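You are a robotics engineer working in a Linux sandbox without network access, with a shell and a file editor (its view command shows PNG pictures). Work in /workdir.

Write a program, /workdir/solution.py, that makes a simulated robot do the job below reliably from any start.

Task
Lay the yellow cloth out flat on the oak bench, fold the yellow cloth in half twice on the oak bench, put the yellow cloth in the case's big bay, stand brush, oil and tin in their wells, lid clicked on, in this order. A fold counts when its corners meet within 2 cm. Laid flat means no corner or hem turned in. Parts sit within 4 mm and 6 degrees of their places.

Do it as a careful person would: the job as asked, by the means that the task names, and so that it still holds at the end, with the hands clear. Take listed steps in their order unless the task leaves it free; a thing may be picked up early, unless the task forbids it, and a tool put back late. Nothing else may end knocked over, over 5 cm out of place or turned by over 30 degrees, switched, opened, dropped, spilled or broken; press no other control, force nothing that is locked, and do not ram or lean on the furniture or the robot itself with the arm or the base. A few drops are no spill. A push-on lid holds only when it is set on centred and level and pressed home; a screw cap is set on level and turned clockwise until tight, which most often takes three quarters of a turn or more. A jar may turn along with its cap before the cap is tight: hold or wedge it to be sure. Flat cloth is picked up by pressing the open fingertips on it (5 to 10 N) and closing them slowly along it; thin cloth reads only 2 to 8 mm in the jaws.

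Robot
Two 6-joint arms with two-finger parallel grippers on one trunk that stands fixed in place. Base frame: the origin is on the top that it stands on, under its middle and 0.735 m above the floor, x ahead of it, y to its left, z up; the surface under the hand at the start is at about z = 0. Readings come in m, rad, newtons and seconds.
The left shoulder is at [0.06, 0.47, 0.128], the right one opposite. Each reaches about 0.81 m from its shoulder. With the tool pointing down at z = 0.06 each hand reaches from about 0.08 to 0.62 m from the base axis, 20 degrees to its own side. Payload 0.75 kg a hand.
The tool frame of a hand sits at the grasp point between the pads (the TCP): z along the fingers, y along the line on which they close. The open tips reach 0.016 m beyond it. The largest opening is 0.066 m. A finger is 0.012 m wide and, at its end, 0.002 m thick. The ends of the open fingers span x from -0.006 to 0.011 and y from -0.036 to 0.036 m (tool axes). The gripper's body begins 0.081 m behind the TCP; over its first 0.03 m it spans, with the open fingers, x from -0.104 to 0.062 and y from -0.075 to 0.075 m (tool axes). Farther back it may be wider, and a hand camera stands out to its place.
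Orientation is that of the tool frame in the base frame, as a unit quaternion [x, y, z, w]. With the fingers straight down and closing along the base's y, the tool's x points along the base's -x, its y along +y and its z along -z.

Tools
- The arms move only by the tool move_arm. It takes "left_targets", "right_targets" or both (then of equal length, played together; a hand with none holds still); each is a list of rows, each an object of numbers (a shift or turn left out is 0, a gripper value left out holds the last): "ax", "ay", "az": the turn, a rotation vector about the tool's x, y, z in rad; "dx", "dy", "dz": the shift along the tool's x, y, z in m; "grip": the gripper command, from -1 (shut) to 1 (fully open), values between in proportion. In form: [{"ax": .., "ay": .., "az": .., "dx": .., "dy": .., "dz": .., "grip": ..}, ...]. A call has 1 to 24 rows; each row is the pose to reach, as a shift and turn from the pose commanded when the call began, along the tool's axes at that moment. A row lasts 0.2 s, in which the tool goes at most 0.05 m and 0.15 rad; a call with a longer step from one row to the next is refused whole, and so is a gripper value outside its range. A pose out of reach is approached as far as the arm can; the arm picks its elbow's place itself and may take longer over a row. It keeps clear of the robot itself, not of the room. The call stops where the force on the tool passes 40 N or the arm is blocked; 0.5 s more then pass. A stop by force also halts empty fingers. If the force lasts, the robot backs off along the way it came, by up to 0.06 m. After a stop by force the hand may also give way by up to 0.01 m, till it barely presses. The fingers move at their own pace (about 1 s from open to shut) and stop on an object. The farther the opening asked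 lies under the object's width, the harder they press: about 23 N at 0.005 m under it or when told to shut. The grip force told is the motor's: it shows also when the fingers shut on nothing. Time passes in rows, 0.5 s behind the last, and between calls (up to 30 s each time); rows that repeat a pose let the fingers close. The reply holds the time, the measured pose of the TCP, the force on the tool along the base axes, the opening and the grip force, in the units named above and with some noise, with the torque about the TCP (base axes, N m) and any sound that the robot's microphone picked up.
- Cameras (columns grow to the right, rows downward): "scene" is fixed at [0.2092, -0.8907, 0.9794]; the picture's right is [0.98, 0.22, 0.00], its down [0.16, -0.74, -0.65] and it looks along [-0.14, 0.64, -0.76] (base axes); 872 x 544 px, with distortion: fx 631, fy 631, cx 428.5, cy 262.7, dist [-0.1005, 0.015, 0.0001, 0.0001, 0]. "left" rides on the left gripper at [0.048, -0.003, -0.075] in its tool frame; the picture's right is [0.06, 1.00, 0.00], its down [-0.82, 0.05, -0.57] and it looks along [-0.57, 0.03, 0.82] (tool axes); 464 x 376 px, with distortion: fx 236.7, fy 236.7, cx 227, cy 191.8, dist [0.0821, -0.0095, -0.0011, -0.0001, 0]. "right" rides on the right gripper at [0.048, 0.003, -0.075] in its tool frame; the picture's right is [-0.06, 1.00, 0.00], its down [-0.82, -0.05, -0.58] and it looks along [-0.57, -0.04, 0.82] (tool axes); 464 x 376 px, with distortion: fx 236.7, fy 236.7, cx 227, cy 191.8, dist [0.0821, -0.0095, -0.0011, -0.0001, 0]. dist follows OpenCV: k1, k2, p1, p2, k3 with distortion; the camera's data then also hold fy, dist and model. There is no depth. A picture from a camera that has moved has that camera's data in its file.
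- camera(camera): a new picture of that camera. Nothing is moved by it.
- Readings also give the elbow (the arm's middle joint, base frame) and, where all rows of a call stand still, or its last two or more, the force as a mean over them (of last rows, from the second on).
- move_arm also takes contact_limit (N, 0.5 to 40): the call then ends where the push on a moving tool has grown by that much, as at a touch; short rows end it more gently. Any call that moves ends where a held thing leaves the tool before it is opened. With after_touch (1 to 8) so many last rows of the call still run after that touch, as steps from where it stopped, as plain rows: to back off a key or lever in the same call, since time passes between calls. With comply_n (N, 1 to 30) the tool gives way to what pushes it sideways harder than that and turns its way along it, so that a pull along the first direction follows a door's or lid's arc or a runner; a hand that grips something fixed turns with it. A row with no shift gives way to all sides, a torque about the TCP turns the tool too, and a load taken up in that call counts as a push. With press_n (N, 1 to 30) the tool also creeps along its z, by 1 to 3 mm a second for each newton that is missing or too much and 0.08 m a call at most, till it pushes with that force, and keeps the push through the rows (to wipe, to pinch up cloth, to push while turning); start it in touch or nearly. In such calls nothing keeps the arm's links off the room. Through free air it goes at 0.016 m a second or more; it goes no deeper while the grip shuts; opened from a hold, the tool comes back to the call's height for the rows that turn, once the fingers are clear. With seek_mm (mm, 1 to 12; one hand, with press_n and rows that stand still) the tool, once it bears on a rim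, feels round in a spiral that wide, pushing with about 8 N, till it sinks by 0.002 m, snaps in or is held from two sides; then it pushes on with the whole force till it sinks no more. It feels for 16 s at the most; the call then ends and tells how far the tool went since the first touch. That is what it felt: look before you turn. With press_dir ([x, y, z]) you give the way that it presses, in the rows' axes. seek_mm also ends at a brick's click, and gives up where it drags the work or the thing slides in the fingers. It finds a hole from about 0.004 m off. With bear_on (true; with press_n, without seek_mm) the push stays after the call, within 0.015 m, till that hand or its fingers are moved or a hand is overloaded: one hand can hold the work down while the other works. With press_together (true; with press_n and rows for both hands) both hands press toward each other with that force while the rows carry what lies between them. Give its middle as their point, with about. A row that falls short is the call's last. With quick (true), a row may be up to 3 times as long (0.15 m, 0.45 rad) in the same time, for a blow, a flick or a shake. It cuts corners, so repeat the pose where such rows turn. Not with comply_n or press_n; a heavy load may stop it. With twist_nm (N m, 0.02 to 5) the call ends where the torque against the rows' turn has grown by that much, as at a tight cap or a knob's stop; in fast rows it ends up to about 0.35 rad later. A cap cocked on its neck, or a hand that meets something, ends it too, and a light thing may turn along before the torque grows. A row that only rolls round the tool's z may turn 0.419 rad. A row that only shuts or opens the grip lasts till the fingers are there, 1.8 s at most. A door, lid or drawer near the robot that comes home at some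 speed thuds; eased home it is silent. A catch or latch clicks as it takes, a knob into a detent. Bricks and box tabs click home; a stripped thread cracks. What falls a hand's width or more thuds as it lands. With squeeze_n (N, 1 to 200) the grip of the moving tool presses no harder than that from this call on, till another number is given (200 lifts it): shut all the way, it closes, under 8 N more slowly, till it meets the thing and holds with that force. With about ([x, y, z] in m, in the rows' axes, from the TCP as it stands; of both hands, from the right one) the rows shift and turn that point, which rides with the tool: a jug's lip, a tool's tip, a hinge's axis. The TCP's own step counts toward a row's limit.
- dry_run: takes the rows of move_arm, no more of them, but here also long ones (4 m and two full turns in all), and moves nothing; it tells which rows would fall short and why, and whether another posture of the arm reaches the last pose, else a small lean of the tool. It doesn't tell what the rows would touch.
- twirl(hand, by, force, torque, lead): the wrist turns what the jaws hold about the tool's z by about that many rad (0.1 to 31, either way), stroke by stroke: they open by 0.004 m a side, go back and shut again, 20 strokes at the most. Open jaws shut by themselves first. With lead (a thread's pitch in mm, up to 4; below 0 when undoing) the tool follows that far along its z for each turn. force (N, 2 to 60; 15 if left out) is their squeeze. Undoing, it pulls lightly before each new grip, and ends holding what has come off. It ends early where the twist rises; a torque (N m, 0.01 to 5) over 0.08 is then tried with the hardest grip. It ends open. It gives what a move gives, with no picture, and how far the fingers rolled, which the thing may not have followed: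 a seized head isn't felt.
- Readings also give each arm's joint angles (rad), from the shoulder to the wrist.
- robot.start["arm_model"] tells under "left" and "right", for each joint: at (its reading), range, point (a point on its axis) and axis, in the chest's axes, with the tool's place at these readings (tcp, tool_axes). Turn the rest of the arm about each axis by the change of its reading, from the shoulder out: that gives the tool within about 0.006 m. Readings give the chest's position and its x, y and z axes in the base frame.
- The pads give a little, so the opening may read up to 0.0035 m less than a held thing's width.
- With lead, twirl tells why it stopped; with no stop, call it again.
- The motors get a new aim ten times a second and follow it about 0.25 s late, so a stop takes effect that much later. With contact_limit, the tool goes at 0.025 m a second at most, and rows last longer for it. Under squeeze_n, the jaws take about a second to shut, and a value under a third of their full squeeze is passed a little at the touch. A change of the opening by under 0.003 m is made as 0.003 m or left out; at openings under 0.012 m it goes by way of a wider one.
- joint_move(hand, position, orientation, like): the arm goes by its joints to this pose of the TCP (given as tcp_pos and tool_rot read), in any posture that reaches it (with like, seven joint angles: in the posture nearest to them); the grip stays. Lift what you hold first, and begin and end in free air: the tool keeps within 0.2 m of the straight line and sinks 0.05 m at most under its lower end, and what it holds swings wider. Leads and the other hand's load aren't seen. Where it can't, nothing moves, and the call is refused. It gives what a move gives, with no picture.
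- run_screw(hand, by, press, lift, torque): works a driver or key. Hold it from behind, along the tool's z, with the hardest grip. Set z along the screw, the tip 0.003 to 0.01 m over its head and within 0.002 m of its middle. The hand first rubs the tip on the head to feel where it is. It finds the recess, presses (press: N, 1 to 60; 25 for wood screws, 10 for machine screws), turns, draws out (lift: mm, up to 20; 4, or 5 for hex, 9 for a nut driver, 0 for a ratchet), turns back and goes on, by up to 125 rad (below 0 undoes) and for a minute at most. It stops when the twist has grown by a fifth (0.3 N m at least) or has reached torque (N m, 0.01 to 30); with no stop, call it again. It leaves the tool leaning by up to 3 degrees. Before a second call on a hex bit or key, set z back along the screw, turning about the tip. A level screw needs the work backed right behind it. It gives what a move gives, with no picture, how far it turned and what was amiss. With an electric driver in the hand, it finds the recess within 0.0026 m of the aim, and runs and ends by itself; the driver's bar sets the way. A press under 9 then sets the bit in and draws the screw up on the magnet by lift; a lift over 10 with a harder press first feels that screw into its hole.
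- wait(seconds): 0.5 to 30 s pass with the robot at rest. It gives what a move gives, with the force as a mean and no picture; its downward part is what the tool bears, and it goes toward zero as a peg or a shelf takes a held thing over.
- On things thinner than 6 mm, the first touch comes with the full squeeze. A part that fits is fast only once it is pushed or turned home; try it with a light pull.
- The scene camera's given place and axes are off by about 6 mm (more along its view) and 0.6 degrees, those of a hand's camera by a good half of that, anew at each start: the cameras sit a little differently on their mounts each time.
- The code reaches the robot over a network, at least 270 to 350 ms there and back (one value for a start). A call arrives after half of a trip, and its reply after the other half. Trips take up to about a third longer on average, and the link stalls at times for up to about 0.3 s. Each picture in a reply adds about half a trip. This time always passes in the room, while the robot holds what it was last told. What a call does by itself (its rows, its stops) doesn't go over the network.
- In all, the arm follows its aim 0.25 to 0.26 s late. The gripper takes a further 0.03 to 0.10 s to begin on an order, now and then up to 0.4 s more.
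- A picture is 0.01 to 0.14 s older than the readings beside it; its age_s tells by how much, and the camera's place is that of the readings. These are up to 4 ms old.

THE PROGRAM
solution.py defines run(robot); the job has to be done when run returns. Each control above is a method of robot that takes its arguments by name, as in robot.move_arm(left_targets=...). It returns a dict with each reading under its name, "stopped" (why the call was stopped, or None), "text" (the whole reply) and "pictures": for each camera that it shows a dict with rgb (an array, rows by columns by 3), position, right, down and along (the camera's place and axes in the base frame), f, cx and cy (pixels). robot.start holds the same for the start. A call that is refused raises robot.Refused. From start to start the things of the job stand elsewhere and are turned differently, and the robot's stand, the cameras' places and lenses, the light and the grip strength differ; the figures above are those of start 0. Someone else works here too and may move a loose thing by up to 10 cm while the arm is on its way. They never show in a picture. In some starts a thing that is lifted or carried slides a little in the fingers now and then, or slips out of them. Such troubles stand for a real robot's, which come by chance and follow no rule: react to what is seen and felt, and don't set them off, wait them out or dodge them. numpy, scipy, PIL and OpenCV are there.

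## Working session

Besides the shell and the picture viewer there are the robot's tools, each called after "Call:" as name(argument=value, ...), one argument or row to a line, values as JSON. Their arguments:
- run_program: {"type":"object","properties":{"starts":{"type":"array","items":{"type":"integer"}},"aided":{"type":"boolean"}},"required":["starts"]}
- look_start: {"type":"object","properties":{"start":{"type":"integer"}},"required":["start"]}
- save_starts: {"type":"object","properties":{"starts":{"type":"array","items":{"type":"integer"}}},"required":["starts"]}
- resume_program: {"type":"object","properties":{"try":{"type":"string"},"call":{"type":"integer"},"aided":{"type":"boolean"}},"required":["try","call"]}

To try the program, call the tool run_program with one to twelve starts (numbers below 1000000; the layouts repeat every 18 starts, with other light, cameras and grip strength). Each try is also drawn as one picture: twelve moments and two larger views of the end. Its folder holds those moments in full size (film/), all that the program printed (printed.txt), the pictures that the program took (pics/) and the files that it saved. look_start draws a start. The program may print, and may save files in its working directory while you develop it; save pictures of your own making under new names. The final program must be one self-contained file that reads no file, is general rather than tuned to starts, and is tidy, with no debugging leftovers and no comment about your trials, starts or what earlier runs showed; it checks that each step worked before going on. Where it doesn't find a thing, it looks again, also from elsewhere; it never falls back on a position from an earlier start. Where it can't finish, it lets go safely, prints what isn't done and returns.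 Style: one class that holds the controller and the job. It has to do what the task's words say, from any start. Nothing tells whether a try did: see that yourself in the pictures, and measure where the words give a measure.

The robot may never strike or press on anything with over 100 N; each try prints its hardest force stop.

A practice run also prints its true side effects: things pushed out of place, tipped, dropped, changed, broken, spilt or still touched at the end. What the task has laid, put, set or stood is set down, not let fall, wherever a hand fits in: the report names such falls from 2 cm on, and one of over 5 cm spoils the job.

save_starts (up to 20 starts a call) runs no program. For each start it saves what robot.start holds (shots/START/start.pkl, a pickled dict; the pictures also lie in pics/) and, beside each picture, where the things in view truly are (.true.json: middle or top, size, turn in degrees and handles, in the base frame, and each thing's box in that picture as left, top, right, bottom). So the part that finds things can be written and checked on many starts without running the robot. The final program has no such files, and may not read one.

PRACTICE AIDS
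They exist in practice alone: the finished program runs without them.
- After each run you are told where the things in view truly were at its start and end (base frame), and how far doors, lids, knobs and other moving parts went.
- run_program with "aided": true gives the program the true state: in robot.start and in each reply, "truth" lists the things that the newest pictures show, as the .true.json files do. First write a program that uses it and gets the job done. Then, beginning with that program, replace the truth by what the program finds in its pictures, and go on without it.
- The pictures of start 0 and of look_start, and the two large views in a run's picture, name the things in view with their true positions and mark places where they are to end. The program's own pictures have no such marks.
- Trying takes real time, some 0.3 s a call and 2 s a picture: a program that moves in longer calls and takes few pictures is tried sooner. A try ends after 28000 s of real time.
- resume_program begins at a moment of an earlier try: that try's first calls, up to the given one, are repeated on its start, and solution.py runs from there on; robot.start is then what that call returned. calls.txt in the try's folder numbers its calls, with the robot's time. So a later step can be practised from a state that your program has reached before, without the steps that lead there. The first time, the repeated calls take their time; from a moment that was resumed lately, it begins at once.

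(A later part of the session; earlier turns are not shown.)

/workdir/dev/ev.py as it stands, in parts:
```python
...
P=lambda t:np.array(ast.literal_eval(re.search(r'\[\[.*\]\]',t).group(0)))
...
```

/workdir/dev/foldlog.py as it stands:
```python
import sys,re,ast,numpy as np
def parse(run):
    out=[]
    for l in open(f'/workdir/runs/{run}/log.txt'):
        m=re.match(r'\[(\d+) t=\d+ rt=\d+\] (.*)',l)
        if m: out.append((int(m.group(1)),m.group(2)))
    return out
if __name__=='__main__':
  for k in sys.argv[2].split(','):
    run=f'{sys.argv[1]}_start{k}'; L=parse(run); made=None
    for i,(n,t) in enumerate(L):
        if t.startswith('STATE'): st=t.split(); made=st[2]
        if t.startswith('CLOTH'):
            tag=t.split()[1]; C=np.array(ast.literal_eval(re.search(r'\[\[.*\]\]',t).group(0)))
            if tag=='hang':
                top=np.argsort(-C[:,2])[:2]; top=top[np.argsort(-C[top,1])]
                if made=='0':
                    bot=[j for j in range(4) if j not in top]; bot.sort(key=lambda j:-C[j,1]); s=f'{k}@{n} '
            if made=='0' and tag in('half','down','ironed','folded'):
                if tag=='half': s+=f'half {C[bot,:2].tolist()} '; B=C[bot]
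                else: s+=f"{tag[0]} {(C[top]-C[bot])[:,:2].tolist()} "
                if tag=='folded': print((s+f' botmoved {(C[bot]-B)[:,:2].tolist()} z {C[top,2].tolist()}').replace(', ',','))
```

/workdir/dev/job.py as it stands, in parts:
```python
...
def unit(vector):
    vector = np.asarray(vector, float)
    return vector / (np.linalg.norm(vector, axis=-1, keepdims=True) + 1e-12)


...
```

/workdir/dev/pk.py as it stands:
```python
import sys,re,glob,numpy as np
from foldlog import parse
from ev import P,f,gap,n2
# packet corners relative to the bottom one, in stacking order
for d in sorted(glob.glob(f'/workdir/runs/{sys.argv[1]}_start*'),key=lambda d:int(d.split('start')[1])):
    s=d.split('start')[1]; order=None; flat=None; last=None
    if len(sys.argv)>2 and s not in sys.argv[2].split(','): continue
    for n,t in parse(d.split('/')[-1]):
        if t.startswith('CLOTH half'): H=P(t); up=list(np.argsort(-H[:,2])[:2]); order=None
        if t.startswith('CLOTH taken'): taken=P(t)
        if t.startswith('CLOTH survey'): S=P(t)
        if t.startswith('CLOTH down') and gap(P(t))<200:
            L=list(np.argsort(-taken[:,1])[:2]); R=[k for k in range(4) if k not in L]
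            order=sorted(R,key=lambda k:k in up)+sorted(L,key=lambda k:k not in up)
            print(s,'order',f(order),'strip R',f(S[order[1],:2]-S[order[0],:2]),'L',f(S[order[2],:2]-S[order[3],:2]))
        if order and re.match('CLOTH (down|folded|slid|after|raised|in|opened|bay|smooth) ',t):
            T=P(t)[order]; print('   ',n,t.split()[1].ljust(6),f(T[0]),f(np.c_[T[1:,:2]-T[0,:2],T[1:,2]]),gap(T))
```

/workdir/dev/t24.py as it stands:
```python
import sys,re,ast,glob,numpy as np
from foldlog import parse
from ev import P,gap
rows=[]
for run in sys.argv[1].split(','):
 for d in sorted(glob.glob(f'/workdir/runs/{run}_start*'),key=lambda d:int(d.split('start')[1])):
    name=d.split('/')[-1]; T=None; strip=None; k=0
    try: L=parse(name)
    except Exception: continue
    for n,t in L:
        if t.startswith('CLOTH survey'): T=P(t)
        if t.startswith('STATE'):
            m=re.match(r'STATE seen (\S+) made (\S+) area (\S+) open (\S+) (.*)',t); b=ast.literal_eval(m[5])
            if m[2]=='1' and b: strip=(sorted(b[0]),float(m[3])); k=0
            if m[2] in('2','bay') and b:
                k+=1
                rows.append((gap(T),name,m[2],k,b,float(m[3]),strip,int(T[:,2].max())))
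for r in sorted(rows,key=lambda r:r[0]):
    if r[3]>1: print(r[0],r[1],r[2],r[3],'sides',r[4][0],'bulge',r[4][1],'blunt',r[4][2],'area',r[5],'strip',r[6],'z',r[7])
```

```bash
cd /workdir/dev; python3 t24.py 078 | cut -c1-170; python3 pk.py 078 | grep -v "opened" | cut -c1-120
```

```text
7 078_start1 2 3 sides [159, 153, 156, 162] bulge 3 blunt [8, 2, 4, 1] area 0.0246 strip ([152, 153, 314, 319], 0.0478) z 11
9 078_start7 bay 4 sides [158, 151, 158, 162] bulge 2 blunt [1, 0, 2, 6] area 0.0248 strip ([152, 157, 313, 320], 0.0487) z 18
10 078_start1 2 2 sides [157, 157, 156, 165] bulge 3 blunt [9, 6, 4, 3] area 0.0249 strip ([152, 153, 314, 319], 0.0478) z 11
10 078_start11 2 3 sides [160, 155, 150, 149] bulge 2 blunt [3, 4, 6, 1] area 0.0236 strip ([155, 156, 312, 319], 0.0487) z 9
12 078_start1 bay 4 sides [158, 153, 158, 165] bulge 3 blunt [4, 4, 4, 1] area 0.0251 strip ([152, 153, 314, 319], 0.0478) z 17
15 078_start3 2 2 sides [152, 139, 154, 164] bulge 5 blunt [3, 8, 1, 11] area 0.0229 strip ([153, 156, 314, 320], 0.0483) z 13
15 078_start12 bay 4 sides [152, 152, 156, 165] bulge 2 blunt [4, 3, 1, 9] area 0.0244 strip ([154, 156, 312, 314], 0.0484) z 19
17 078_start3 2 3 sides [142, 135, 164, 157] bulge 3 blunt [2, 3, 0, 11] area 0.0221 strip ([153, 156, 314, 320], 0.0483) z 9
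17 078_start11 bay 4 sides [163, 156, 153, 154] bulge 3 blunt [2, 4, 7, 0] area 0.0244 strip ([155, 156, 312, 319], 0.0487) z 15
19 078_start0 bay 4 sides [153, 150, 157, 158] bulge 2 blunt [2, 5, 1, 9] area 0.0237 strip ([149, 156, 320, 323], 0.0486) z 13
19 078_start11 2 2 sides [157, 156, 152, 151] bulge 4 blunt [2, 3, 5, 2] area 0.0237 strip ([155, 156, 312, 319], 0.0487) z 9
20 078_start12 2 3 sides [149, 155, 152, 157] bulge 4 blunt [1, 0, 1, 6] area 0.0235 strip ([154, 156, 312, 314], 0.0484) z 9
22 078_start12 2 2 sides [158, 159, 152, 164] bulge 4 blunt [4, 2, 3, 7] area 0.025 strip ([154, 156, 312, 314], 0.0484) z 8
22 078_start16 2 3 sides [162, 148, 137, 169] bulge 5 blunt [9, 3, 5, 4] area 0.0231 strip ([152, 155, 315, 324], 0.0486) z 8
23 078_start7 2 2 sides [157, 148, 158, 163] bulge 8 blunt [5, 3, 10, 11] area 0.024 strip ([152, 157, 313, 320], 0.0487) z 12
23 078_start15 bay 4 sides [158, 159, 162, 155] bulge 4 blunt [4, 3, 7, 4] area 0.0249 strip ([143, 152, 320, 321], 0.0469) z 15
24 078_start7 2 3 sides [152, 160, 156, 159] bulge 4 blunt [1, 3, 6, 3] area 0.0244 strip ([152, 157, 313, 320], 0.0487) z 8
25 078_start16 2 2 sides [162, 156, 142, 178] bulge 7 blunt [14, 2, 1, 7] area 0.0248 strip ([147, 156, 317, 317], 0.0479) z 3
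26 078_start14 2 2 sides [158, 152, 157, 173] bulge 8 blunt [10, 15, 8, 16] area 0.0247 strip ([152, 155, 320, 322], 0.0489) z 10
27 078_start14 2 3 sides [156, 159, 149, 158] bulge 4 blunt [3, 10, 7, 10] area 0.0238 strip ([152, 155, 320, 322], 0.0489) z 10
28 078_start15 2 3 sides [158, 165, 154, 160] bulge 4 blunt [1, 9, 6, 9] area 0.0249 strip ([143, 152, 320, 321], 0.0469) z 7
30 078_start15 2 2 sides [160, 152, 166, 174] bulge 12 blunt [9, 4, 4, 19] area 0.0259 strip ([143, 152, 320, 321], 0.0469) z 8
32 078_start5 2 3 sides [165, 159, 153, 157] bulge 6 blunt [2, 4, 5, 15] area 0.0248 strip ([154, 155, 319, 319], 0.049) z 18
32 078_start16 2 3 sides [158, 150, 166, 177] bulge 26 blunt [8, 1, 6, 26] area 0.0254 strip ([147, 156, 317, 317], 0.0479) z 2
34 078_start14 bay 4 sides [166, 160, 161, 158] bulge 6 blunt [15, 3, 16, 5] area 0.0253 strip ([152, 155, 320, 322], 0.0489) z 9
35 078_start0 2 3 sides [162, 153, 153, 150] bulge 4 blunt [4, 5, 3, 2] area 0.0237 strip ([149, 156, 320, 323], 0.0486) z 4
37 078_start0 2 2 sides [168, 151, 145, 155] bulge 5 blunt [8, 7, 5, 3] area 0.0235 strip ([149, 156, 320, 323], 0.0486) z 14
37 078_start5 2 2 sides [160, 170, 156, 156] bulge 5 blunt [13, 5, 6, 4] area 0.0254 strip ([154, 155, 319, 319], 0.049) z 18
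38 078_start14 2 3 sides [170, 151, 152, 151] bulge 6 blunt [11, 1, 5, 3] area 0.0239 strip ([151, 157, 315, 319], 0.0484) z 9
39 078_start12 2 3 sides [152, 137, 153, 139] bulge 14 blunt [2, 5, 1, 2] area 0.0213 strip ([147, 156, 316, 318], 0.0475) z 19
46 078_start14 2 2 sides [167, 155, 148, 155] bulge 9 blunt [13, 2, 6, 4] area 0.0239 strip ([151, 157, 315, 319], 0.0484) z 10
65 078_start12 2 2 sides [152, 137, 161, 143] bulge 6 blunt [4, 2, 8, 3] area 0.0216 strip ([147, 156, 316, 318], 0.0475) z 13
69 078_start16 2 2 sides [163, 157, 132, 168] bulge 3 blunt [9, 1, 4, 2] area 0.0236 strip ([152, 155, 315, 324], 0.0486) z 25
228 078_start2 2 2 sides [168, 171, 181, 161] bulge 13 blunt [12, 6, 24, 12] area 0.0277 strip ([153, 156, 316, 319], 0.0487) z 15
233 078_start2 2 3 sides [167, 170, 185, 158] bulge 14 blunt [8, 3, 28, 5] area 0.0273 strip ([153, 156, 316, 319], 0.0487) z 14
0 order [2,1,0,3] strip R [1,-3] L [13,-11]
    511 down   [330,-109,1] [[0,-2,9],[-20,31,37],[-29,19,34]] 39
    513 folded [328,-109,1] [[1,-4,1],[-6,-5,6],[-37,-5,17]] 38
    525 smooth [327,-105,1] [[1,-4,3],[-9,-29,1],[-31,-20,14]] 37
    529 smooth [326,-103,1] [[1,-4,1],[-9,-31,1],[-31,-19,14]] 36
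    534 slid   [198,51,1] [[-2,3,1],[2,31,1],[26,26,14]] 37
    549 after  [201,58,1] [[-1,3,1],[1,32,1],[15,32,4]] 35
    562 raised [195,64,1] [[-1,4,1],[-1,33,1],[14,34,4]] 37
    565 in     [211,-224,6] [[-3,-3,6],[-7,15,6],[3,14,13]] 18
    572 bay    [211,-226,6] [[-3,-3,6],[-6,16,6],[3,14,13]] 19
1 order [1,0,3,2] strip R [0,-6] L [0,-14]
    431 down   [330,-102,9] [[2,-4,14],[-17,25,33],[-22,22,35]] 35
    433 folded [335,-99,8] [[2,-5,13],[2,7,16],[-5,4,19]] 12
    445 smooth [333,-96,8] [[2,-5,12],[1,6,15],[-6,4,20]] 12
    449 smooth [333,-95,4] [[2,-6,7],[8,-3,7],[-1,-1,11]] 9
    455 slid   [204,57,4] [[-1,5,6],[-6,1,7],[4,4,11]] 10
    470 after  [204,62,4] [[-2,7,6],[-7,2,5],[-2,5,11]] 7
    483 raised [189,62,3] [[-4,6,6],[-8,2,4],[-4,6,11]] 8
    486 in     [208,-222,10] [[-6,-1,12],[-11,-4,11],[-8,-2,17]] 12
    493 bay    [208,-222,10] [[-6,-1,12],[-11,-4,11],[-8,-3,17]] 12
3 order [0,1,2,3] strip R [-11,6] L [-6,2]
    197 down   [311,-109,1] [[-7,7,10],[-31,31,45],[-34,28,22]] 44
    199 folded [328,-98,1] [[-7,6,10],[-16,-11,21],[-25,8,22]] 26
    212 smooth [323,-94,1] [[-6,4,7],[-9,-14,7],[-16,1,18]] 18
    216 smooth [325,-99,1] [[-4,3,3],[-8,-14,1],[-3,-7,12]] 17
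    221 slid   [229,86,1] [[2,-4,3],[9,9,2],[3,3,13]] 15
    238 after  [228,86,1] [[2,-3,3],[11,8,2],[-6,9,9]] 17
    350 after  [181,-117,11] [[240,49,1],[308,289,14],[21,283,1]] 422
    361 after  [181,-122,10] [[238,57,1],[303,297,15],[12,294,1]] 424
    382 after  [175,-118,11] [[244,49,1],[309,293,15],[18,288,1]] 426
    394 after  [174,-115,10] [[241,51,1],[308,294,14],[15,292,1]] 426
    511 after  [448,158,1] [[-30,-291,3],[-301,-294,2],[-304,10,10]] 421
    522 after  [437,172,1] [[-18,-300,4],[-302,-300,4],[-311,0,10]] 426
5 order [1,0,3,2] strip R [2,-3] L [13,-6]
    314 down   [320,-99,6] [[1,-10,18],[-19,13,20],[-27,10,32]] 34
    316 folded [317,-101,6] [[0,-13,15],[-25,0,14],[-20,32,19]] 49
    328 smooth [317,-98,2] [[2,-15,3],[-25,-3,9],[-28,-18,12]] 33
    332 smooth [316,-95,1] [[3,-15,4],[-15,-21,18],[-25,-24,6]] 35
    338 slid   [190,47,2] [[-5,15,4],[11,26,18],[21,31,5]] 37
    356 after  [191,49,2] [[-5,16,4],[12,24,18],[18,26,6]] 32
    589 after  [150,-95,1] [[288,-32,8],[276,257,1],[-6,295,3]] 440
    601 after  [144,-98,1] [[295,-30,7],[282,260,1],[2,297,2]] 439
7 order [1,0,3,2] strip R [-4,-5] L [-4,-6]
    381 down   [345,-98,6] [[-4,-5,7],[-36,16,27],[-37,16,29]] 40
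    383 folded [346,-97,4] [[-4,-5,3],[-25,-13,12],[-24,-7,21]] 28
    395 smooth [343,-92,2] [[-4,-5,2],[-21,-14,10],[-19,-12,22]] 25
    399 smooth [340,-90,2] [[-4,-5,1],[-16,-23,4],[-8,-21,11]] 28
    404 slid   [227,60,1] [[4,3,1],[15,18,4],[8,17,12]] 23
    420 after  [230,63,1] [[2,3,1],[3,24,1],[-2,24,8]] 24
    433 raised [231,78,1] [[2,4,1],[2,20,2],[-3,20,9]] 20
    436 in     [211,-211,6] [[-1,0,6],[-5,1,10],[-8,2,19]] 8
    443 bay    [211,-212,6] [[-1,0,6],[-6,-1,11],[-9,0,18]] 9
11 order [0,1,2,3] strip R [-10,7] L [14,-3]
    275 down   [345,-135,1] [[-10,8,12],[-22,35,41],[-31,24,32]] 41
    277 folded [348,-135,1] [[-10,9,12],[-10,-4,21],[-23,8,14]] 24
    289 smooth [345,-131,1] [[-9,8,12],[-9,-5,20],[-22,5,14]] 23
    293 smooth [345,-130,1] [[-3,2,6],[-5,-9,10],[-19,0,9]] 19
    298 slid   [201,62,1] [[3,-1,6],[4,10,9],[19,4,9]] 19
    313 after  [202,68,1] [[3,-1,6],[3,9,6],[9,5,9]] 10
    326 raised [198,73,1] [[2,-1,7],[2,9,6],[6,0,9]] 10
    329 in     [209,-213,6] [[3,-2,11],[-1,4,12],[-1,-12,16]] 16
    336 bay    [209,-213,6] [[3,-1,11],[-1,5,12],[-1,-12,15]] 17
12 order [0,1,2,3] strip R [-17,3] L [15,-10]
    237 down   [354,-97,1] [[-15,2,2],[-29,20,18],[-41,28,18]] 50
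    239 folded [354,-97,1] [[-14,3,2],[-18,37,16],[-30,43,9]] 52
    251 smooth [351,-93,1] [[-15,3,2],[-8,18,14],[-21,59,5]] 63
    255 smooth [349,-92,1] [[-17,6,2],[-4,24,13],[-20,61,5]] 64
    260 slid   [228,68,1] [[15,-9,2],[-3,-25,13],[4,-65,5]] 65
    276 after  [229,69,1] [[16,-10,1],[11,28,10],[-12,-3,19]] 39
    382 after  [458,-110,1] [[-5,307,1],[-306,290,3],[-303,4,11]] 425
12 order [3,0,1,2] strip R [-4,-10] L [2,-10]
    465 down   [373,-78,1] [[-3,-6,6],[-31,14,15],[-37,6,9]] 37
    467 folded [372,-78,1] [[-3,-7,6],[-17,-10,14],[-19,-13,4]] 23
    480 smooth [369,-74,1] [[-2,-6,4],[-16,-10,13],[-14,-12,4]] 19
    484 smooth [369,-74,1] [[-2,-6,2],[-6,-22,8],[-9,-18,6]] 23
    489 slid   [217,58,1] [[3,6,2],[8,20,8],[9,15,7]] 22
    505 after  [213,62,1] [[2,6,2],[10,17,7],[7,17,9]] 20
    518 raised [211,76,1] [[2,6,2],[10,17,9],[6,12,9]] 20
    521 in     [205,-210,6] [[-2,4,9],[6,7,19],[-1,-6,15]] 15
    528 bay    [205,-210,6] [[-2,4,10],[7,7,19],[-1,-6,15]] 15
14 order [3,0,1,2] strip R [13,12] L [-17,-5]
    262 down   [357,-90,3] [[14,9,18],[-12,24,31],[-16,17,16]] 31
    264 folded [358,-91,1] [[16,8,11],[-1,-6,18],[-4,6,19]] 22
    276 smooth [356,-88,1] [[16,8,6],[2,-8,14],[-2,3,19]] 21
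    280 smooth [356,-87,1] [[15,7,1],[5,-18,4],[8,-5,12]] 27
    285 slid   [248,74,1] [[-17,-2,1],[0,18,3],[-11,5,10]] 26
    302 after  [246,80,1] [[-18,-4,1],[-3,19,1],[-15,12,10]] 27
    317 raised [245,87,1] [[-19,-4,1],[-4,19,1],[-17,4,9]] 27
    320 in     [225,-204,6] [[-18,-6,6],[-13,6,9],[-28,-19,9]] 34
    327 bay    [225,-204,6] [[-18,-6,6],[-13,5,9],[-28,-20,9]] 34
    537 after  [153,191,7] [[-10,-298,1],[282,-300,9],[306,-2,4]] 433
14 order [0,1,2,3] strip R [-10,5] L [10,-10]
    617 down   [341,-130,4] [[-11,5,4],[-19,36,44],[-38,19,24]] 42
    619 folded [341,-130,3] [[-10,5,4],[-21,-28,10],[-41,2,17]] 41
    630 smooth [341,-128,3] [[-13,4,4],[-19,-29,1],[-38,-7,14]] 39
    634 smooth [340,-125,3] [[-12,4,3],[-17,-30,1],[-33,-17,11]] 37
    639 slid   [174,12,3] [[14,4,3],[1,36,1],[28,36,10]] 46
    654 after  [171,23,2] [[15,2,3],[-3,31,1],[9,37,9]] 38
15 order [1,2,3,0] strip R [1,-2] L [-3,-13]
    212 down   [348,-100,1] [[19,2,1],[-21,20,33],[-26,16,31]] 47
    214 folded [347,-100,1] [[20,1,1],[-4,-17,8],[-6,-13,13]] 30
    226 smooth [344,-96,1] [[20,2,1],[-1,-20,4],[4,-15,15]] 30
    230 smooth [342,-94,1] [[20,3,1],[5,-24,2],[7,-17,8]] 31
    235 slid   [238,55,1] [[-21,2,1],[0,24,3],[-5,15,8]] 30
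    253 after  [237,62,1] [[-20,1,2],[-4,24,1],[-14,19,7]] 28
    267 raised [236,77,1] [[-20,0,1],[-5,20,1],[-15,14,8]] 25
    270 in     [217,-209,6] [[-20,-4,8],[-14,-1,9],[-20,-7,16]] 21
    277 bay    [217,-208,6] [[-20,-4,8],[-13,-2,10],[-21,-10,15]] 23
16 order [1,0,3,2] strip R [-11,8] L [8,-16]
    239 down   [329,-119,1] [[-10,6,10],[-5,40,35],[-26,28,34]] 40
    241 folded [329,-119,1] [[-10,3,2],[9,-5,5],[-11,-5,15]] 21
    253 smooth [326,-114,1] [[-10,3,2],[10,-5,6],[-4,-10,8]] 22
    257 smooth [324,-110,1] [[-9,2,2],[12,-11,2],[-4,-13,5]] 25
    262 slid   [202,43,1] [[10,0,2],[-14,8,1],[2,15,3]] 25
    277 after  [200,50,1] [[6,3,2],[-25,9,1],[-20,20,1]] 32
    544 after  [433,-86,13] [[-294,-13,1],[-290,285,1],[12,293,9]] 433
    557 after  [442,-103,9] [[-307,6,1],[-299,299,1],[2,309,10]] 433
16 order [0,1,2,3] strip R [-9,-5] L [11,-15]
    647 down   [325,-108,5] [[-8,-3,11],[-28,21,45],[-38,16,34]] 41
    649 folded [331,-108,5] [[-7,-4,9],[6,-19,8],[-28,38,32]] 66
    661 smooth [329,-102,5] [[-6,-5,5],[5,-19,1],[-35,35,26]] 67
    665 smooth [328,-97,3] [[-5,-4,4],[7,-20,1],[-37,33,25]] 69
    670 slid   [193,25,4] [[3,6,4],[-14,16,1],[48,-15,25]] 69
    685 after  [189,30,1] [[2,7,1],[-18,13,1],[-10,14,8]] 22
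```

```bash
cd /workdir/dev; cat > t28.py <<'EOF'
from hooks import *
from foldlog import parse
from ev import P
import re,glob
V=lambda t:np.array([float(x) for x in t.split()])
r=lambda x:np.round(x).astype(int).tolist()
for run in sys.argv[1].split(','):
  for d in sorted(glob.glob(f'/workdir/runs/{run}_start*'),key=lambda d:int(d.split('start')[1])):
    name=d.split('/')[-1]; L=parse(name)
    for j,(n,t) in enumerate(L):
        if not t.startswith('PLAN'): continue
        nx=next((k for k in range(j+1,len(L)) if L[k][1].startswith(('PLAN','STATE'))),len(L)); seg=L[j:nx]
        if not any(t.startswith('CLOTH down') for _,t in seg): continue
        g=lambda tag,S=seg:[P(t) for _,t in S if t.startswith('CLOTH '+tag)]
        S=g('survey',L[:j])[-1]; H=g('half',L[:j])[-1]; up=list(np.argsort(-H[:,2])[:2])
        Lf=list(np.argsort(-S[:,1])[:2]); R=[k for k in range(4) if k not in Lf]; order=sorted(R,key=lambda k:k in up)+sorted(Lf,key=lambda k:k not in up)
        fw=unit((S[R].mean(0)-S[Lf].mean(0))[:2]); ac=np.array([-fw[1],fw[0]]); M=np.array([fw,ac])
        D=g('down')[0][order]; F=g('folded')[0][order]; low=D[:2,:2].mean(0)
        tip=V(re.search(r'\[(.*?)\]',[t for _,t in seg if t.startswith(' left')][-1]).group(1))
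        ben=[(V(re.findall(r'\[(.*?)\]',t)[1]),t.split(']')[-1]) for _,t in seg if t.startswith('beneath')]
        rest=L[nx:]; end=next((k for k,(m,t) in enumerate(rest) if t.startswith(('CLOTH slid'))),0); sm=g('smooth',rest[:end]); A=(sm[-1][order] if sm else F)
        pl=[V(re.search(r'\[(.*?)\]',t).group(1)) for _,t in seg if t.startswith('pinch left')][-1]
        cl=[V(re.search(r'\[(.*?)\]',t).group(1)) for _,t in seg if t.startswith('closed left')][-1]
        op=[t.split()[-1] for _,t in seg if t.startswith('pinch')]
        print(name[4:].ljust(8),'seen-low',[r(M@(b-low)*1e3) for b,_ in ben],'low-tip',r(M@(low-tip[:2])*1e3),'z',r(tip[2]*1e3),'top0-pinch',r((S[order][2:,:2]-cl[:2])@M.T),'rel',r((F[2:,:2]-F[:2,:2].mean(0))@M.T),'sm',r((A[2:,:2]-A[:2,:2].mean(0))@M.T),op)
EOF
python3 t28.py 076,078 | sed 's/, /,/g'
```

```text
start3   seen-low [] low-tip [103829,356817] z 18 top0-pinch [[-189,350],[-192,362]] rel [[33,-22],[22,-15]] sm [[18,-32],[14,-12]] ['0.002','0.002']
start5   seen-low [] low-tip [136621,345378] z 23 top0-pinch [[-163,341],[-168,350]] rel [[24,-4],[-50,-10]] sm [[24,-5],[-68,1]] ['0.0022','0.0021']
start6   seen-low [] low-tip [106181,332783] z 17 top0-pinch [[-198,337],[-205,330]] rel [[7,-5],[-9,-10]] sm [[7,-1],[2,0]] ['0.0027','0.0021']
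start7   seen-low [] low-tip [119533,336660] z 19 top0-pinch [[-187,340],[-190,344]] rel [[-7,29],[-17,29]] sm [[-3,36],[-18,39]] ['0.0024','0.0018']
start8   seen-low [] low-tip [92238,318343] z 16 top0-pinch [[-220,323],[-223,326]] rel [[-2,18],[-32,0]] sm [[-3,18],[-18,13]] ['0.002','0.0087']
start9   seen-low [] low-tip [106416,324104] z 20 top0-pinch [[-198,328],[-203,330]] rel [[-15,2],[-19,-7]] sm [[-4,8],[-12,8]] ['0.0019','0.0019']
start15  seen-low [] low-tip [66962,311296] z 14 top0-pinch [[-212,344],[-224,349]] rel [[-33,28],[-42,30]] sm [[21,35],[-1,50]] ['0.0018','0.0015']
start17  seen-low [] low-tip [123093,326716] z 17 top0-pinch [[-169,327],[-185,339]] rel [[-11,-5],[-10,-13]] sm [[1,3],[-2,6]] ['0.0023','0.0017']
start0   seen-low [[-91319,-335289],[-91319,-335289]] low-tip [91338,335315] z 13 top0-pinch [[-205,346],[-216,332]] rel [[3,-6],[5,-37]] sm [[29,-8],[19,-31]] ['0.0018','0.0016']
start1   seen-low [[-111716,-328112],[-111715,-328113]] low-tip [111732,328140] z 16 top0-pinch [[-184,331],[-198,331]] rel [[-9,1],[-7,-6]] sm [[0,7],[-2,-2]] ['0.0021','0.0018']
start2   seen-low [[-85437,-328281],[-85437,-328281]] low-tip [85456,328308] z 13 top0-pinch [[-211,327],[-209,331]] rel [[14,-10],[-174,-138]] sm [[13,-12],[-173,-139]] ['0.0075','0.0018']
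start3   seen-low [[-92435,-311338],[-92435,-311338]] low-tip [92452,311368] z 20 top0-pinch [[-200,311],[-198,317]] rel [[15,-12],[-4,-22]] sm [[16,-5],[9,-1]] ['0.002','0.002']
start5   seen-low [[-97104,-322291],[-97101,-322302]] low-tip [97123,322321] z 14 top0-pinch [[-206,330],[-212,317]] rel [[-6,-25],[-38,-21]] sm [[14,-16],[17,-26]] ['0.0019','0.0008']
start7   seen-low [[-111702,-339147],[-111701,-339149]] low-tip [111720,339177] z 10 top0-pinch [[-184,332],[-190,336]] rel [[10,-23],[4,-22]] sm [[20,-15],[18,-7]] ['0.0018','0.0032']
start11  seen-low [[-115064,-345333],[-115058,-345336]] low-tip [115078,345363] z 20 top0-pinch [[-196,358],[-198,344]] rel [[9,-5],[-3,-18]] sm [[10,-3],[2,-17]] ['0.0017','0.0013']
start12  seen-low [[-86867,-348519],[-86866,-348519]] low-tip [86885,348546] z 17 top0-pinch [[-206,352],[-216,337]] rel [[-35,-12],[-41,-24]] sm [[-21,4],[-58,-13]] ['0.0018','0.0016']
start12  seen-low [[-102919,-365636],[-102918,-365636]] low-tip [102940,365662] z 8 top0-pinch [[-188,362],[-198,360]] rel [[6,-16],[8,-18]] sm [[19,-6],[14,-9]] ['0.0022','0.0024']
start14  seen-low [[-151000,-341643],[-151000,-341642]] low-tip [151019,341669] z 17 top0-pinch [[-147,334],[-148,352]] rel [[8,-11],[-4,-11]] sm [[21,-6],[8,-1]] ['0.0022','0.0019']
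start14  seen-low [[-93560,-346126],[-93559,-346126]] low-tip [93580,346153] z 17 top0-pinch [[-207,353],[-216,342]] rel [[32,-13],[4,-36]] sm [[33,-8],[22,-25]] ['0.0022','0.0014']
start15  seen-low [[-105895,-355138],[-105894,-355139]] low-tip [105914,355167] z 17 top0-pinch [[-181,345],[-194,349]] rel [[17,-14],[13,-16]] sm [[25,-5],[18,-3]] ['0.0018','0.002']
start16  seen-low [[-104456,-327538],[-104455,-327538]] low-tip [104475,327563] z 15 top0-pinch [[-188,334],[-203,326]] rel [[6,14],[7,-6]] sm [[11,17],[14,1]] ['0.002','0.0016']
start16  seen-low [[-88107,-327164],[-88104,-327168]] low-tip [88121,327196] z 21 top0-pinch [[-202,334],[-216,322]] rel [[16,11],[-38,-27]] sm [[17,11],[-33,-37]] ['0.0022','0.0014']
```

```bash
cd /workdir/dev; cat l.sh; ./l.sh 078_start4 | tail -75 | cut -c1-220
```

```text
#!/bin/bash
# l.sh RUN [pattern to drop]
grep -v "stops so far.[^,]*,[^,]*$\|  pic \|CHECKPOINT" /workdir/runs/$1/log.txt | grep -v "${2:-zzzz}" | sed -E 's/ t=[0-9]+ rt=[0-9]+//; s/, /,/g; s/ +/ /g' | cut -c1-170
[204] CLOTH survey [[496,207,9],[439,-88,1],[244,-144,6],[191,157,20]] 0.89 0.02
[204] GAPS survey []
[204] STATE seen None made 0 area 0.089 open 0.89 ([316,236,330,325],18,[6,2,8,13],[1.9,2.0,2.7,1.9])
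[206] sighted left [2. 2.]
[208] closed left [0.4815 0.1884 0.0049] off [ -9.6 -11.1 -3.2] F [8.4,-1.9,10.2] open 0.0017 24.7
[209] pinch left [0.499 0.2071] yaw -0.81 tilt 0.0 True 0.0017
[213] sighted right [18. 7.]
[215] closed right [0.2338 0.1498 0.0066] off [15. -8.5 -1.6] F [2.0,13.5,10.7] open 0.0017 25.2
[216] pinch right [0.2098 0.1645] yaw 0.98 tilt 0.4 True 0.0017
[221] CLOTH span 0.267 0.0017 0.0017 [[229,174,354],[228,164,58],[325,-66,65],[238,-86,363]] 0.16 0.363
[224] CLOTH opened [[479,174,33],[214,182,1],[306,-50,1],[492,-80,33]] 0.69 0.033
[225] CLOTH released [[502,155,27],[215,182,1],[305,-50,1],[505,-88,33]] 0.72 0.033
[227] CLOTH ironed [[502,155,26],[215,182,1],[305,-50,1],[499,-92,32]] 0.72 0.032
[228] CLOTH ironed [[501,155,27],[215,182,1],[305,-50,1],[496,-96,30]] 0.72 0.03
[229] CLOTH ironed [[503,153,26],[215,181,1],[305,-50,1],[497,-102,27]] 0.72 0.03
[239] CLOTH survey [[503,153,26],[215,181,1],[305,-50,1],[498,-103,28]] 0.72 0.03
[239] GAPS survey []
[239] STATE seen None made 0 area 0.0712 open 0.72 ([232,280,287,279],28,[7,22,3,8],[1.8,2.3,2.1,2.6])
[241] sighted left [ 1. -3.]
[243] closed left [0.4767 0.1517 0.0057] off [-16.5 -0.5 -2.5] F [11.2,-6.3,10.2] open 0.0061 9.2
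[244] pinch left [0.5041 0.1531] yaw -1.49 tilt 0.0 False 0.0
[247] sighted left [-8. 13.]
[249] closed left [0.4635 0.1676 0.0054] off [-19.6 2.1 -2.8] F [9.1,-4.1,10.4] open 0.002 9.8
[250] pinch left [0.496 0.1665] yaw -1.49 tilt 0.0 True 0.0017
[253] sighted right [ 8. -2.]
[255] closed right [0.2454 0.1567 0.0072] off [ 13.5 -13. -1. ] F [1.7,16.5,9.4] open 0.0017 24.2
[256] pinch right [0.2242 0.1777] yaw 0.77 tilt 0.5 True 0.0017
[263] CLOTH span 0.250 0.0017 0.0017 [[352,177,343],[349,-80,330],[370,-104,63],[384,200,70]] 0.14 0.352
[266] CLOTH opened [[155,190,5],[151,-91,1],[455,-104,1],[415,177,1]] 0.96 0.019
[267] CLOTH released [[156,188,1],[151,-91,1],[455,-104,1],[415,177,1]] 0.96 0.014
[269] CLOTH ironed [[156,188,1],[151,-91,1],[455,-104,1],[415,177,1]] 0.96 0.014
[270] CLOTH ironed [[152,197,1],[148,-95,1],[455,-104,1],[415,177,1]] 0.97 0.012
[271] CLOTH ironed [[151,202,1],[148,-95,1],[455,-104,1],[415,177,1]] 0.97 0.011
[283] CLOTH survey [[151,202,1],[148,-95,1],[455,-104,1],[415,177,1]] 0.97 0.011
[283] GAPS survey []
[283] STATE seen None made 0 area 0.0974 open 0.97 ([313,320,311,311],13,[14,4,28,8],[2.2,1.9,3.1,2.2])
[283] STROKES 2 [('left',np.float64(0.031)),('right',np.float64(0.03))]
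[290] CLOTH before [[151,202,1],[148,-95,1],[455,-103,1],[415,177,1]] 0.97 0.011
[292] stroked,wanted [0.466 0.2314 0.0048] left [0.4597 0.2221 0.0095] off [19.8 64.7 -5.3] F [2.0,-9.5,5.3] open 0.0281 1.4
[292] CLOTH stroked [[157,205,1],[155,-92,1],[461,-95,1],[417,175,1]] 0.95 0.012
[295] CLOTH after [[160,205,1],[155,-92,1],[458,-106,1],[421,171,1]] 0.96 0.012
[301] CLOTH before [[160,205,1],[154,-92,1],[459,-107,1],[421,171,1]] 0.96 0.012
[303] stroked,wanted [ 0.1168 -0.1109 0.0048] right [ 0.1259 -0.1104 0.0086] off [-65.4 -22.5 -6.2] F [6.8,9.4,5.1] open 0.0284 1.2
[303] CLOTH stroked [[154,200,1],[127,-100,2],[444,-115,1],[416,166,1]] 0.96 0.012
[306] CLOTH after [[154,200,1],[140,-106,1],[444,-114,1],[416,166,1]] 0.96 0.012
[315] CLOTH survey [[154,200,1],[140,-106,1],[444,-114,1],[416,166,1]] 0.96 0.012
[315] GAPS survey []
[315] STATE seen None made 0 area 0.0925 open 0.96 ([303,298,314,308],15,[4,1,29,9],[1.7,2.1,2.9,2.2])
[315] STROKES 1 [('left',np.float64(0.031))]
[322] CLOTH before [[154,200,1],[140,-106,1],[444,-114,1],[416,166,1]] 0.96 0.012
[324] stroked,wanted [0.4864 0.2001 0.0048] left [0.4801 0.1943 0.01 ] off [69.5 16.6 -4.8] F [-11.9,4.3,7.9] open 0.0287 1.5
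[324] CLOTH stroked [[166,205,1],[140,-96,1],[447,-118,1],[424,163,1]] 0.96 0.008
[327] CLOTH after [[156,201,1],[141,-101,1],[449,-113,1],[416,166,1]] 0.96 0.008
[338] CLOTH survey [[156,201,1],[141,-101,1],[449,-113,1],[416,166,1]] 0.96 0.008
[338] GAPS survey []
[338] STATE seen None made 0 area 0.0956 open 0.96 ([307,321,312,304],18,[4,2,32,6],[2.2,2.1,3.1,2.1])
[341] sighted left [-3. 2.]
[343] closed left [ 0.1605 -0.0816 0.0057] off [12.4 8.7 -2.5] F [0.7,-13.9,10.3] open 0.0032 3.6
[344] pinch left [ 0.1396 -0.0972] yaw -0.89 tilt 0.0 True 0.002
[347] sighted right [ 5. -3.]
[349] closed right [ 0.4334 -0.1044 0.0041] off [-9.6 9.6 -4. ] F [-3.0,-6.4,9.4] open 0.0014 25.3
[350] pinch right [ 0.4502 -0.1223] yaw 0.72 tilt 0.0 True 0.0014
[354] CLOTH span 0.260 0.002 0.0017 [[274,199,76],[232,176,333],[229,-88,330],[213,-70,53]] 0.16 0.344
[357] CLOTH opened [[251,224,11],[470,171,5],[479,-105,11],[217,-54,28]] 0.83 0.031
[358] CLOTH released [[246,215,11],[535,163,13],[491,-117,53],[233,-64,28]] 0.9 0.06
[360] CLOTH ironed [[246,215,11],[536,161,13],[463,-80,25],[233,-64,28]] 0.9 0.032
[361] CLOTH ironed [[246,215,11],[536,161,13],[473,-90,22],[233,-64,28]] 0.9 0.032
[362] CLOTH ironed [[249,210,10],[539,155,13],[482,-100,20],[232,-65,28]] 0.91 0.032
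[372] final tin ([179,327,13],0,[0.0,0.025]) model [182,325,0]
[372] final lid ([281,498,6],0,[0.0,0.012]) model [282,502,0]
[372] final oil ([402,399,40],0,[0.0,0.08]) model [406,400,0]
[372] final brush ([274,399,32],0,[0.0,0.064]) model [281,400,0]
[372] CLOTH end [[500,-268,11],[531,-551,7],[402,-576,221],[361,-376,53]] 0.46 0.225
[372] GAPS end []
[372] END
```

```bash
cd /workdir/dev; sed -i 's/\[r(M@(b-low)\*1e3) for b,_ in ben\]/[r(M@(b*1e3-low)) for b,_ in ben]/; s/r(M@(low-tip\[:2\])\*1e3)/r(M@(low-tip[:2]*1e3))/; s/-cl\[:2\])@M.T/-cl[:2]*1e3)@M.T/' t28.py; python3 t28.py 076,078 | sed 's/, /,/g'; grep -n "pic " ../runs/078_start4/log.txt | tail -8 | cut -c1-200; cat tagpics.py
```

```text
start3   seen-low [] low-tip [3,20] z 18 top0-pinch [[-21,6],[-24,18]] rel [[33,-22],[22,-15]] sm [[18,-32],[14,-12]] ['0.002','0.002']
start5   seen-low [] low-tip [12,17] z 23 top0-pinch [[-27,13],[-33,22]] rel [[24,-4],[-50,-10]] sm [[24,-5],[-68,1]] ['0.0022','0.0021']
start6   seen-low [] low-tip [25,27] z 17 top0-pinch [[-21,35],[-28,28]] rel [[7,-5],[-9,-10]] sm [[7,-1],[2,0]] ['0.0027','0.0021']
start7   seen-low [] low-tip [34,-13] z 19 top0-pinch [[-26,22],[-29,26]] rel [[-7,29],[-17,29]] sm [[-3,36],[-18,39]] ['0.0024','0.0018']
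start8   seen-low [] low-tip [30,13] z 16 top0-pinch [[-32,26],[-35,28]] rel [[-2,18],[-32,0]] sm [[-3,18],[-18,13]] ['0.002','0.0087']
start9   seen-low [] low-tip [34,10] z 20 top0-pinch [[-17,21],[-22,24]] rel [[-15,2],[-19,-7]] sm [[-4,8],[-12,8]] ['0.0019','0.0019']
start15  seen-low [] low-tip [7,-12] z 14 top0-pinch [[-13,24],[-26,28]] rel [[-33,28],[-42,30]] sm [[21,35],[-1,50]] ['0.0018','0.0015']
start17  seen-low [] low-tip [24,13] z 17 top0-pinch [[-10,6],[-26,19]] rel [[-11,-5],[-10,-13]] sm [[1,3],[-2,6]] ['0.0023','0.0017']
start0   seen-low [[-7,2],[-7,2]] low-tip [26,23] z 13 top0-pinch [[-24,21],[-35,8]] rel [[3,-6],[5,-37]] sm [[29,-8],[19,-31]] ['0.0018','0.0016']
start1   seen-low [[-6,-1],[-4,-1]] low-tip [21,29] z 16 top0-pinch [[-13,28],[-27,29]] rel [[-9,1],[-7,-6]] sm [[0,7],[-2,-2]] ['0.0021','0.0018']
start2   seen-low [[-2,5],[-2,5]] low-tip [21,22] z 13 top0-pinch [[-28,19],[-26,23]] rel [[14,-10],[-174,-138]] sm [[13,-12],[-173,-139]] ['0.0075','0.0018']
start3   seen-low [[-7,2],[-7,1]] low-tip [25,29] z 20 top0-pinch [[-26,13],[-25,19]] rel [[15,-12],[-4,-22]] sm [[16,-5],[9,-1]] ['0.002','0.002']
start5   seen-low [[3,12],[5,2]] low-tip [17,17] z 14 top0-pinch [[-30,23],[-36,10]] rel [[-6,-25],[-38,-21]] sm [[14,-16],[17,-26]] ['0.0019','0.0008']
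start7   seen-low [[1,-7],[2,-8]] low-tip [17,37] z 10 top0-pinch [[-20,24],[-26,28]] rel [[10,-23],[4,-22]] sm [[20,-15],[18,-7]] ['0.0018','0.0032']
start11  seen-low [[-12,5],[-6,3]] low-tip [26,24] z 20 top0-pinch [[-26,28],[-28,14]] rel [[9,-5],[-3,-18]] sm [[10,-3],[2,-17]] ['0.0017','0.0013']
start12  seen-low [[2,12],[3,11]] low-tip [16,16] z 17 top0-pinch [[-35,14],[-44,-1]] rel [[-35,-12],[-41,-24]] sm [[-21,4],[-58,-13]] ['0.0018','0.0016']
start12  seen-low [[10,0],[11,1]] low-tip [11,26] z 8 top0-pinch [[-26,21],[-36,19]] rel [[6,-16],[8,-18]] sm [[19,-6],[14,-9]] ['0.0022','0.0024']
start14  seen-low [[0,9],[0,10]] low-tip [19,18] z 17 top0-pinch [[-30,8],[-31,26]] rel [[8,-11],[-4,-11]] sm [[21,-6],[8,-1]] ['0.0022','0.0019']
start14  seen-low [[1,3],[2,3]] low-tip [19,24] z 17 top0-pinch [[-28,23],[-37,12]] rel [[32,-13],[4,-36]] sm [[33,-8],[22,-25]] ['0.0022','0.0014']
start15  seen-low [[-1,-7],[1,-7]] low-tip [19,36] z 17 top0-pinch [[-12,26],[-25,29]] rel [[17,-14],[13,-16]] sm [[25,-5],[18,-3]] ['0.0018','0.002']
start16  seen-low [[-3,6],[-2,6]] low-tip [22,20] z 15 top0-pinch [[-13,29],[-28,21]] rel [[6,14],[7,-6]] sm [[11,17],[14,1]] ['0.002','0.0016']
start16  seen-low [[-4,4],[-1,0]] low-tip [19,28] z 21 top0-pinch [[-21,26],[-35,14]] rel [[16,11],[-38,-27]] sm [[17,11],[-33,-37]] ['0.0022','0.0014']
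215:[336 t=736 rt=1745]   pic 64 left look_down ([[0.156, 0.201, 0.001], [0.141, -0.101, 0.001], [0.449, -0.113, 0.001], [0.416, 0.166, 0.001]], 0.96)
216:[338 t=741 rt=1752]   pic 65 right look_down ([[0.156, 0.201, 0.001], [0.141, -0.101, 0.001], [0.449, -0.113, 0.001], [0.416, 0.166, 0.001]], 0.96)
221:[341 t=749 rt=1763]   pic 66 left sight_tip ([[0.156, 0.201, 0.001], [0.141, -0.101, 0.001], [0.449, -0.113, 0.001], [0.416, 0.166, 0.001]], 0.96)
225:[347 t=763 rt=1818]   pic 67 right sight_tip ([[0.154, 0.2, 0.001], [0.169, -0.078, 0.01], [0.45, -0.113, 0.001], [0.415, 0.165, 0.001]], 0.96)
235:[364 t=806 rt=1987]   pic 68 scene survey_cloth ([[0.249, 0.209, 0.01], [0.539, 0.155, 0.013], [0.484, -0.107, 0.075], [0.239, -0.069, 0.028]], 0.89)
236:[368 t=819 rt=2036]   pic 69 left look_down ([[0.5, -0.268, 0.011], [0.531, -0.551, 0.007], [0.403, -0.577, 0.221], [0.361, -0.377, 0.053]], 0.46)
237:[370 t=822 rt=2048]   pic 70 left look_down ([[0.5, -0.268, 0.011], [0.531, -0.551, 0.007], [0.402, -0.576, 0.221], [0.361, -0.376, 0.053]], 0.46)
238:[372 t=825 rt=2066]   pic 71 scene lab ([[0.5, -0.268, 0.011], [0.531, -0.551, 0.007], [0.402, -0.576, 0.221], [0.361, -0.376, 0.053]], 0.46)
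from hooks import *
from mont import mont
# tagpics.py RUN starts tags cols w [lo hi] : pictures with true corners marked
ims=[]
for k in sys.argv[2].split(','):
    k,*rng=k.split(':'); lo,hi=map(int,rng) if rng else (0,9999)
    o=Off(f'{sys.argv[1]}_start{k}')
    for i,e in enumerate(o.L):
        if e['tag'] in sys.argv[3].split(',') and lo<=e['n']<=hi and (e['camera']!='scene' or len(sys.argv)>6):
            v=o.view(i); im=cv2.convertScaleAbs(v.rgb[...,::-1].copy(),alpha=1.25)
            for c,p in enumerate(o.thing('cloth',i)['own_corners']):
                u=project(v,np.array(p))
                if in_picture(v,u,0): cv2.circle(im,tuple(map(int,u)),3,(255,0,0),1); cv2.putText(im,f'{c}',(int(u[0])+4,int(u[1])-4),0,.4,(255,0,0))
            ims.append((im,f"{k}@{e['n']} {e['camera'][0]} {e['tag']}"))
cv2.imwrite('/workdir/tmp/a.png',mont(ims,int(sys.argv[4]),int(sys.argv[5])))
```

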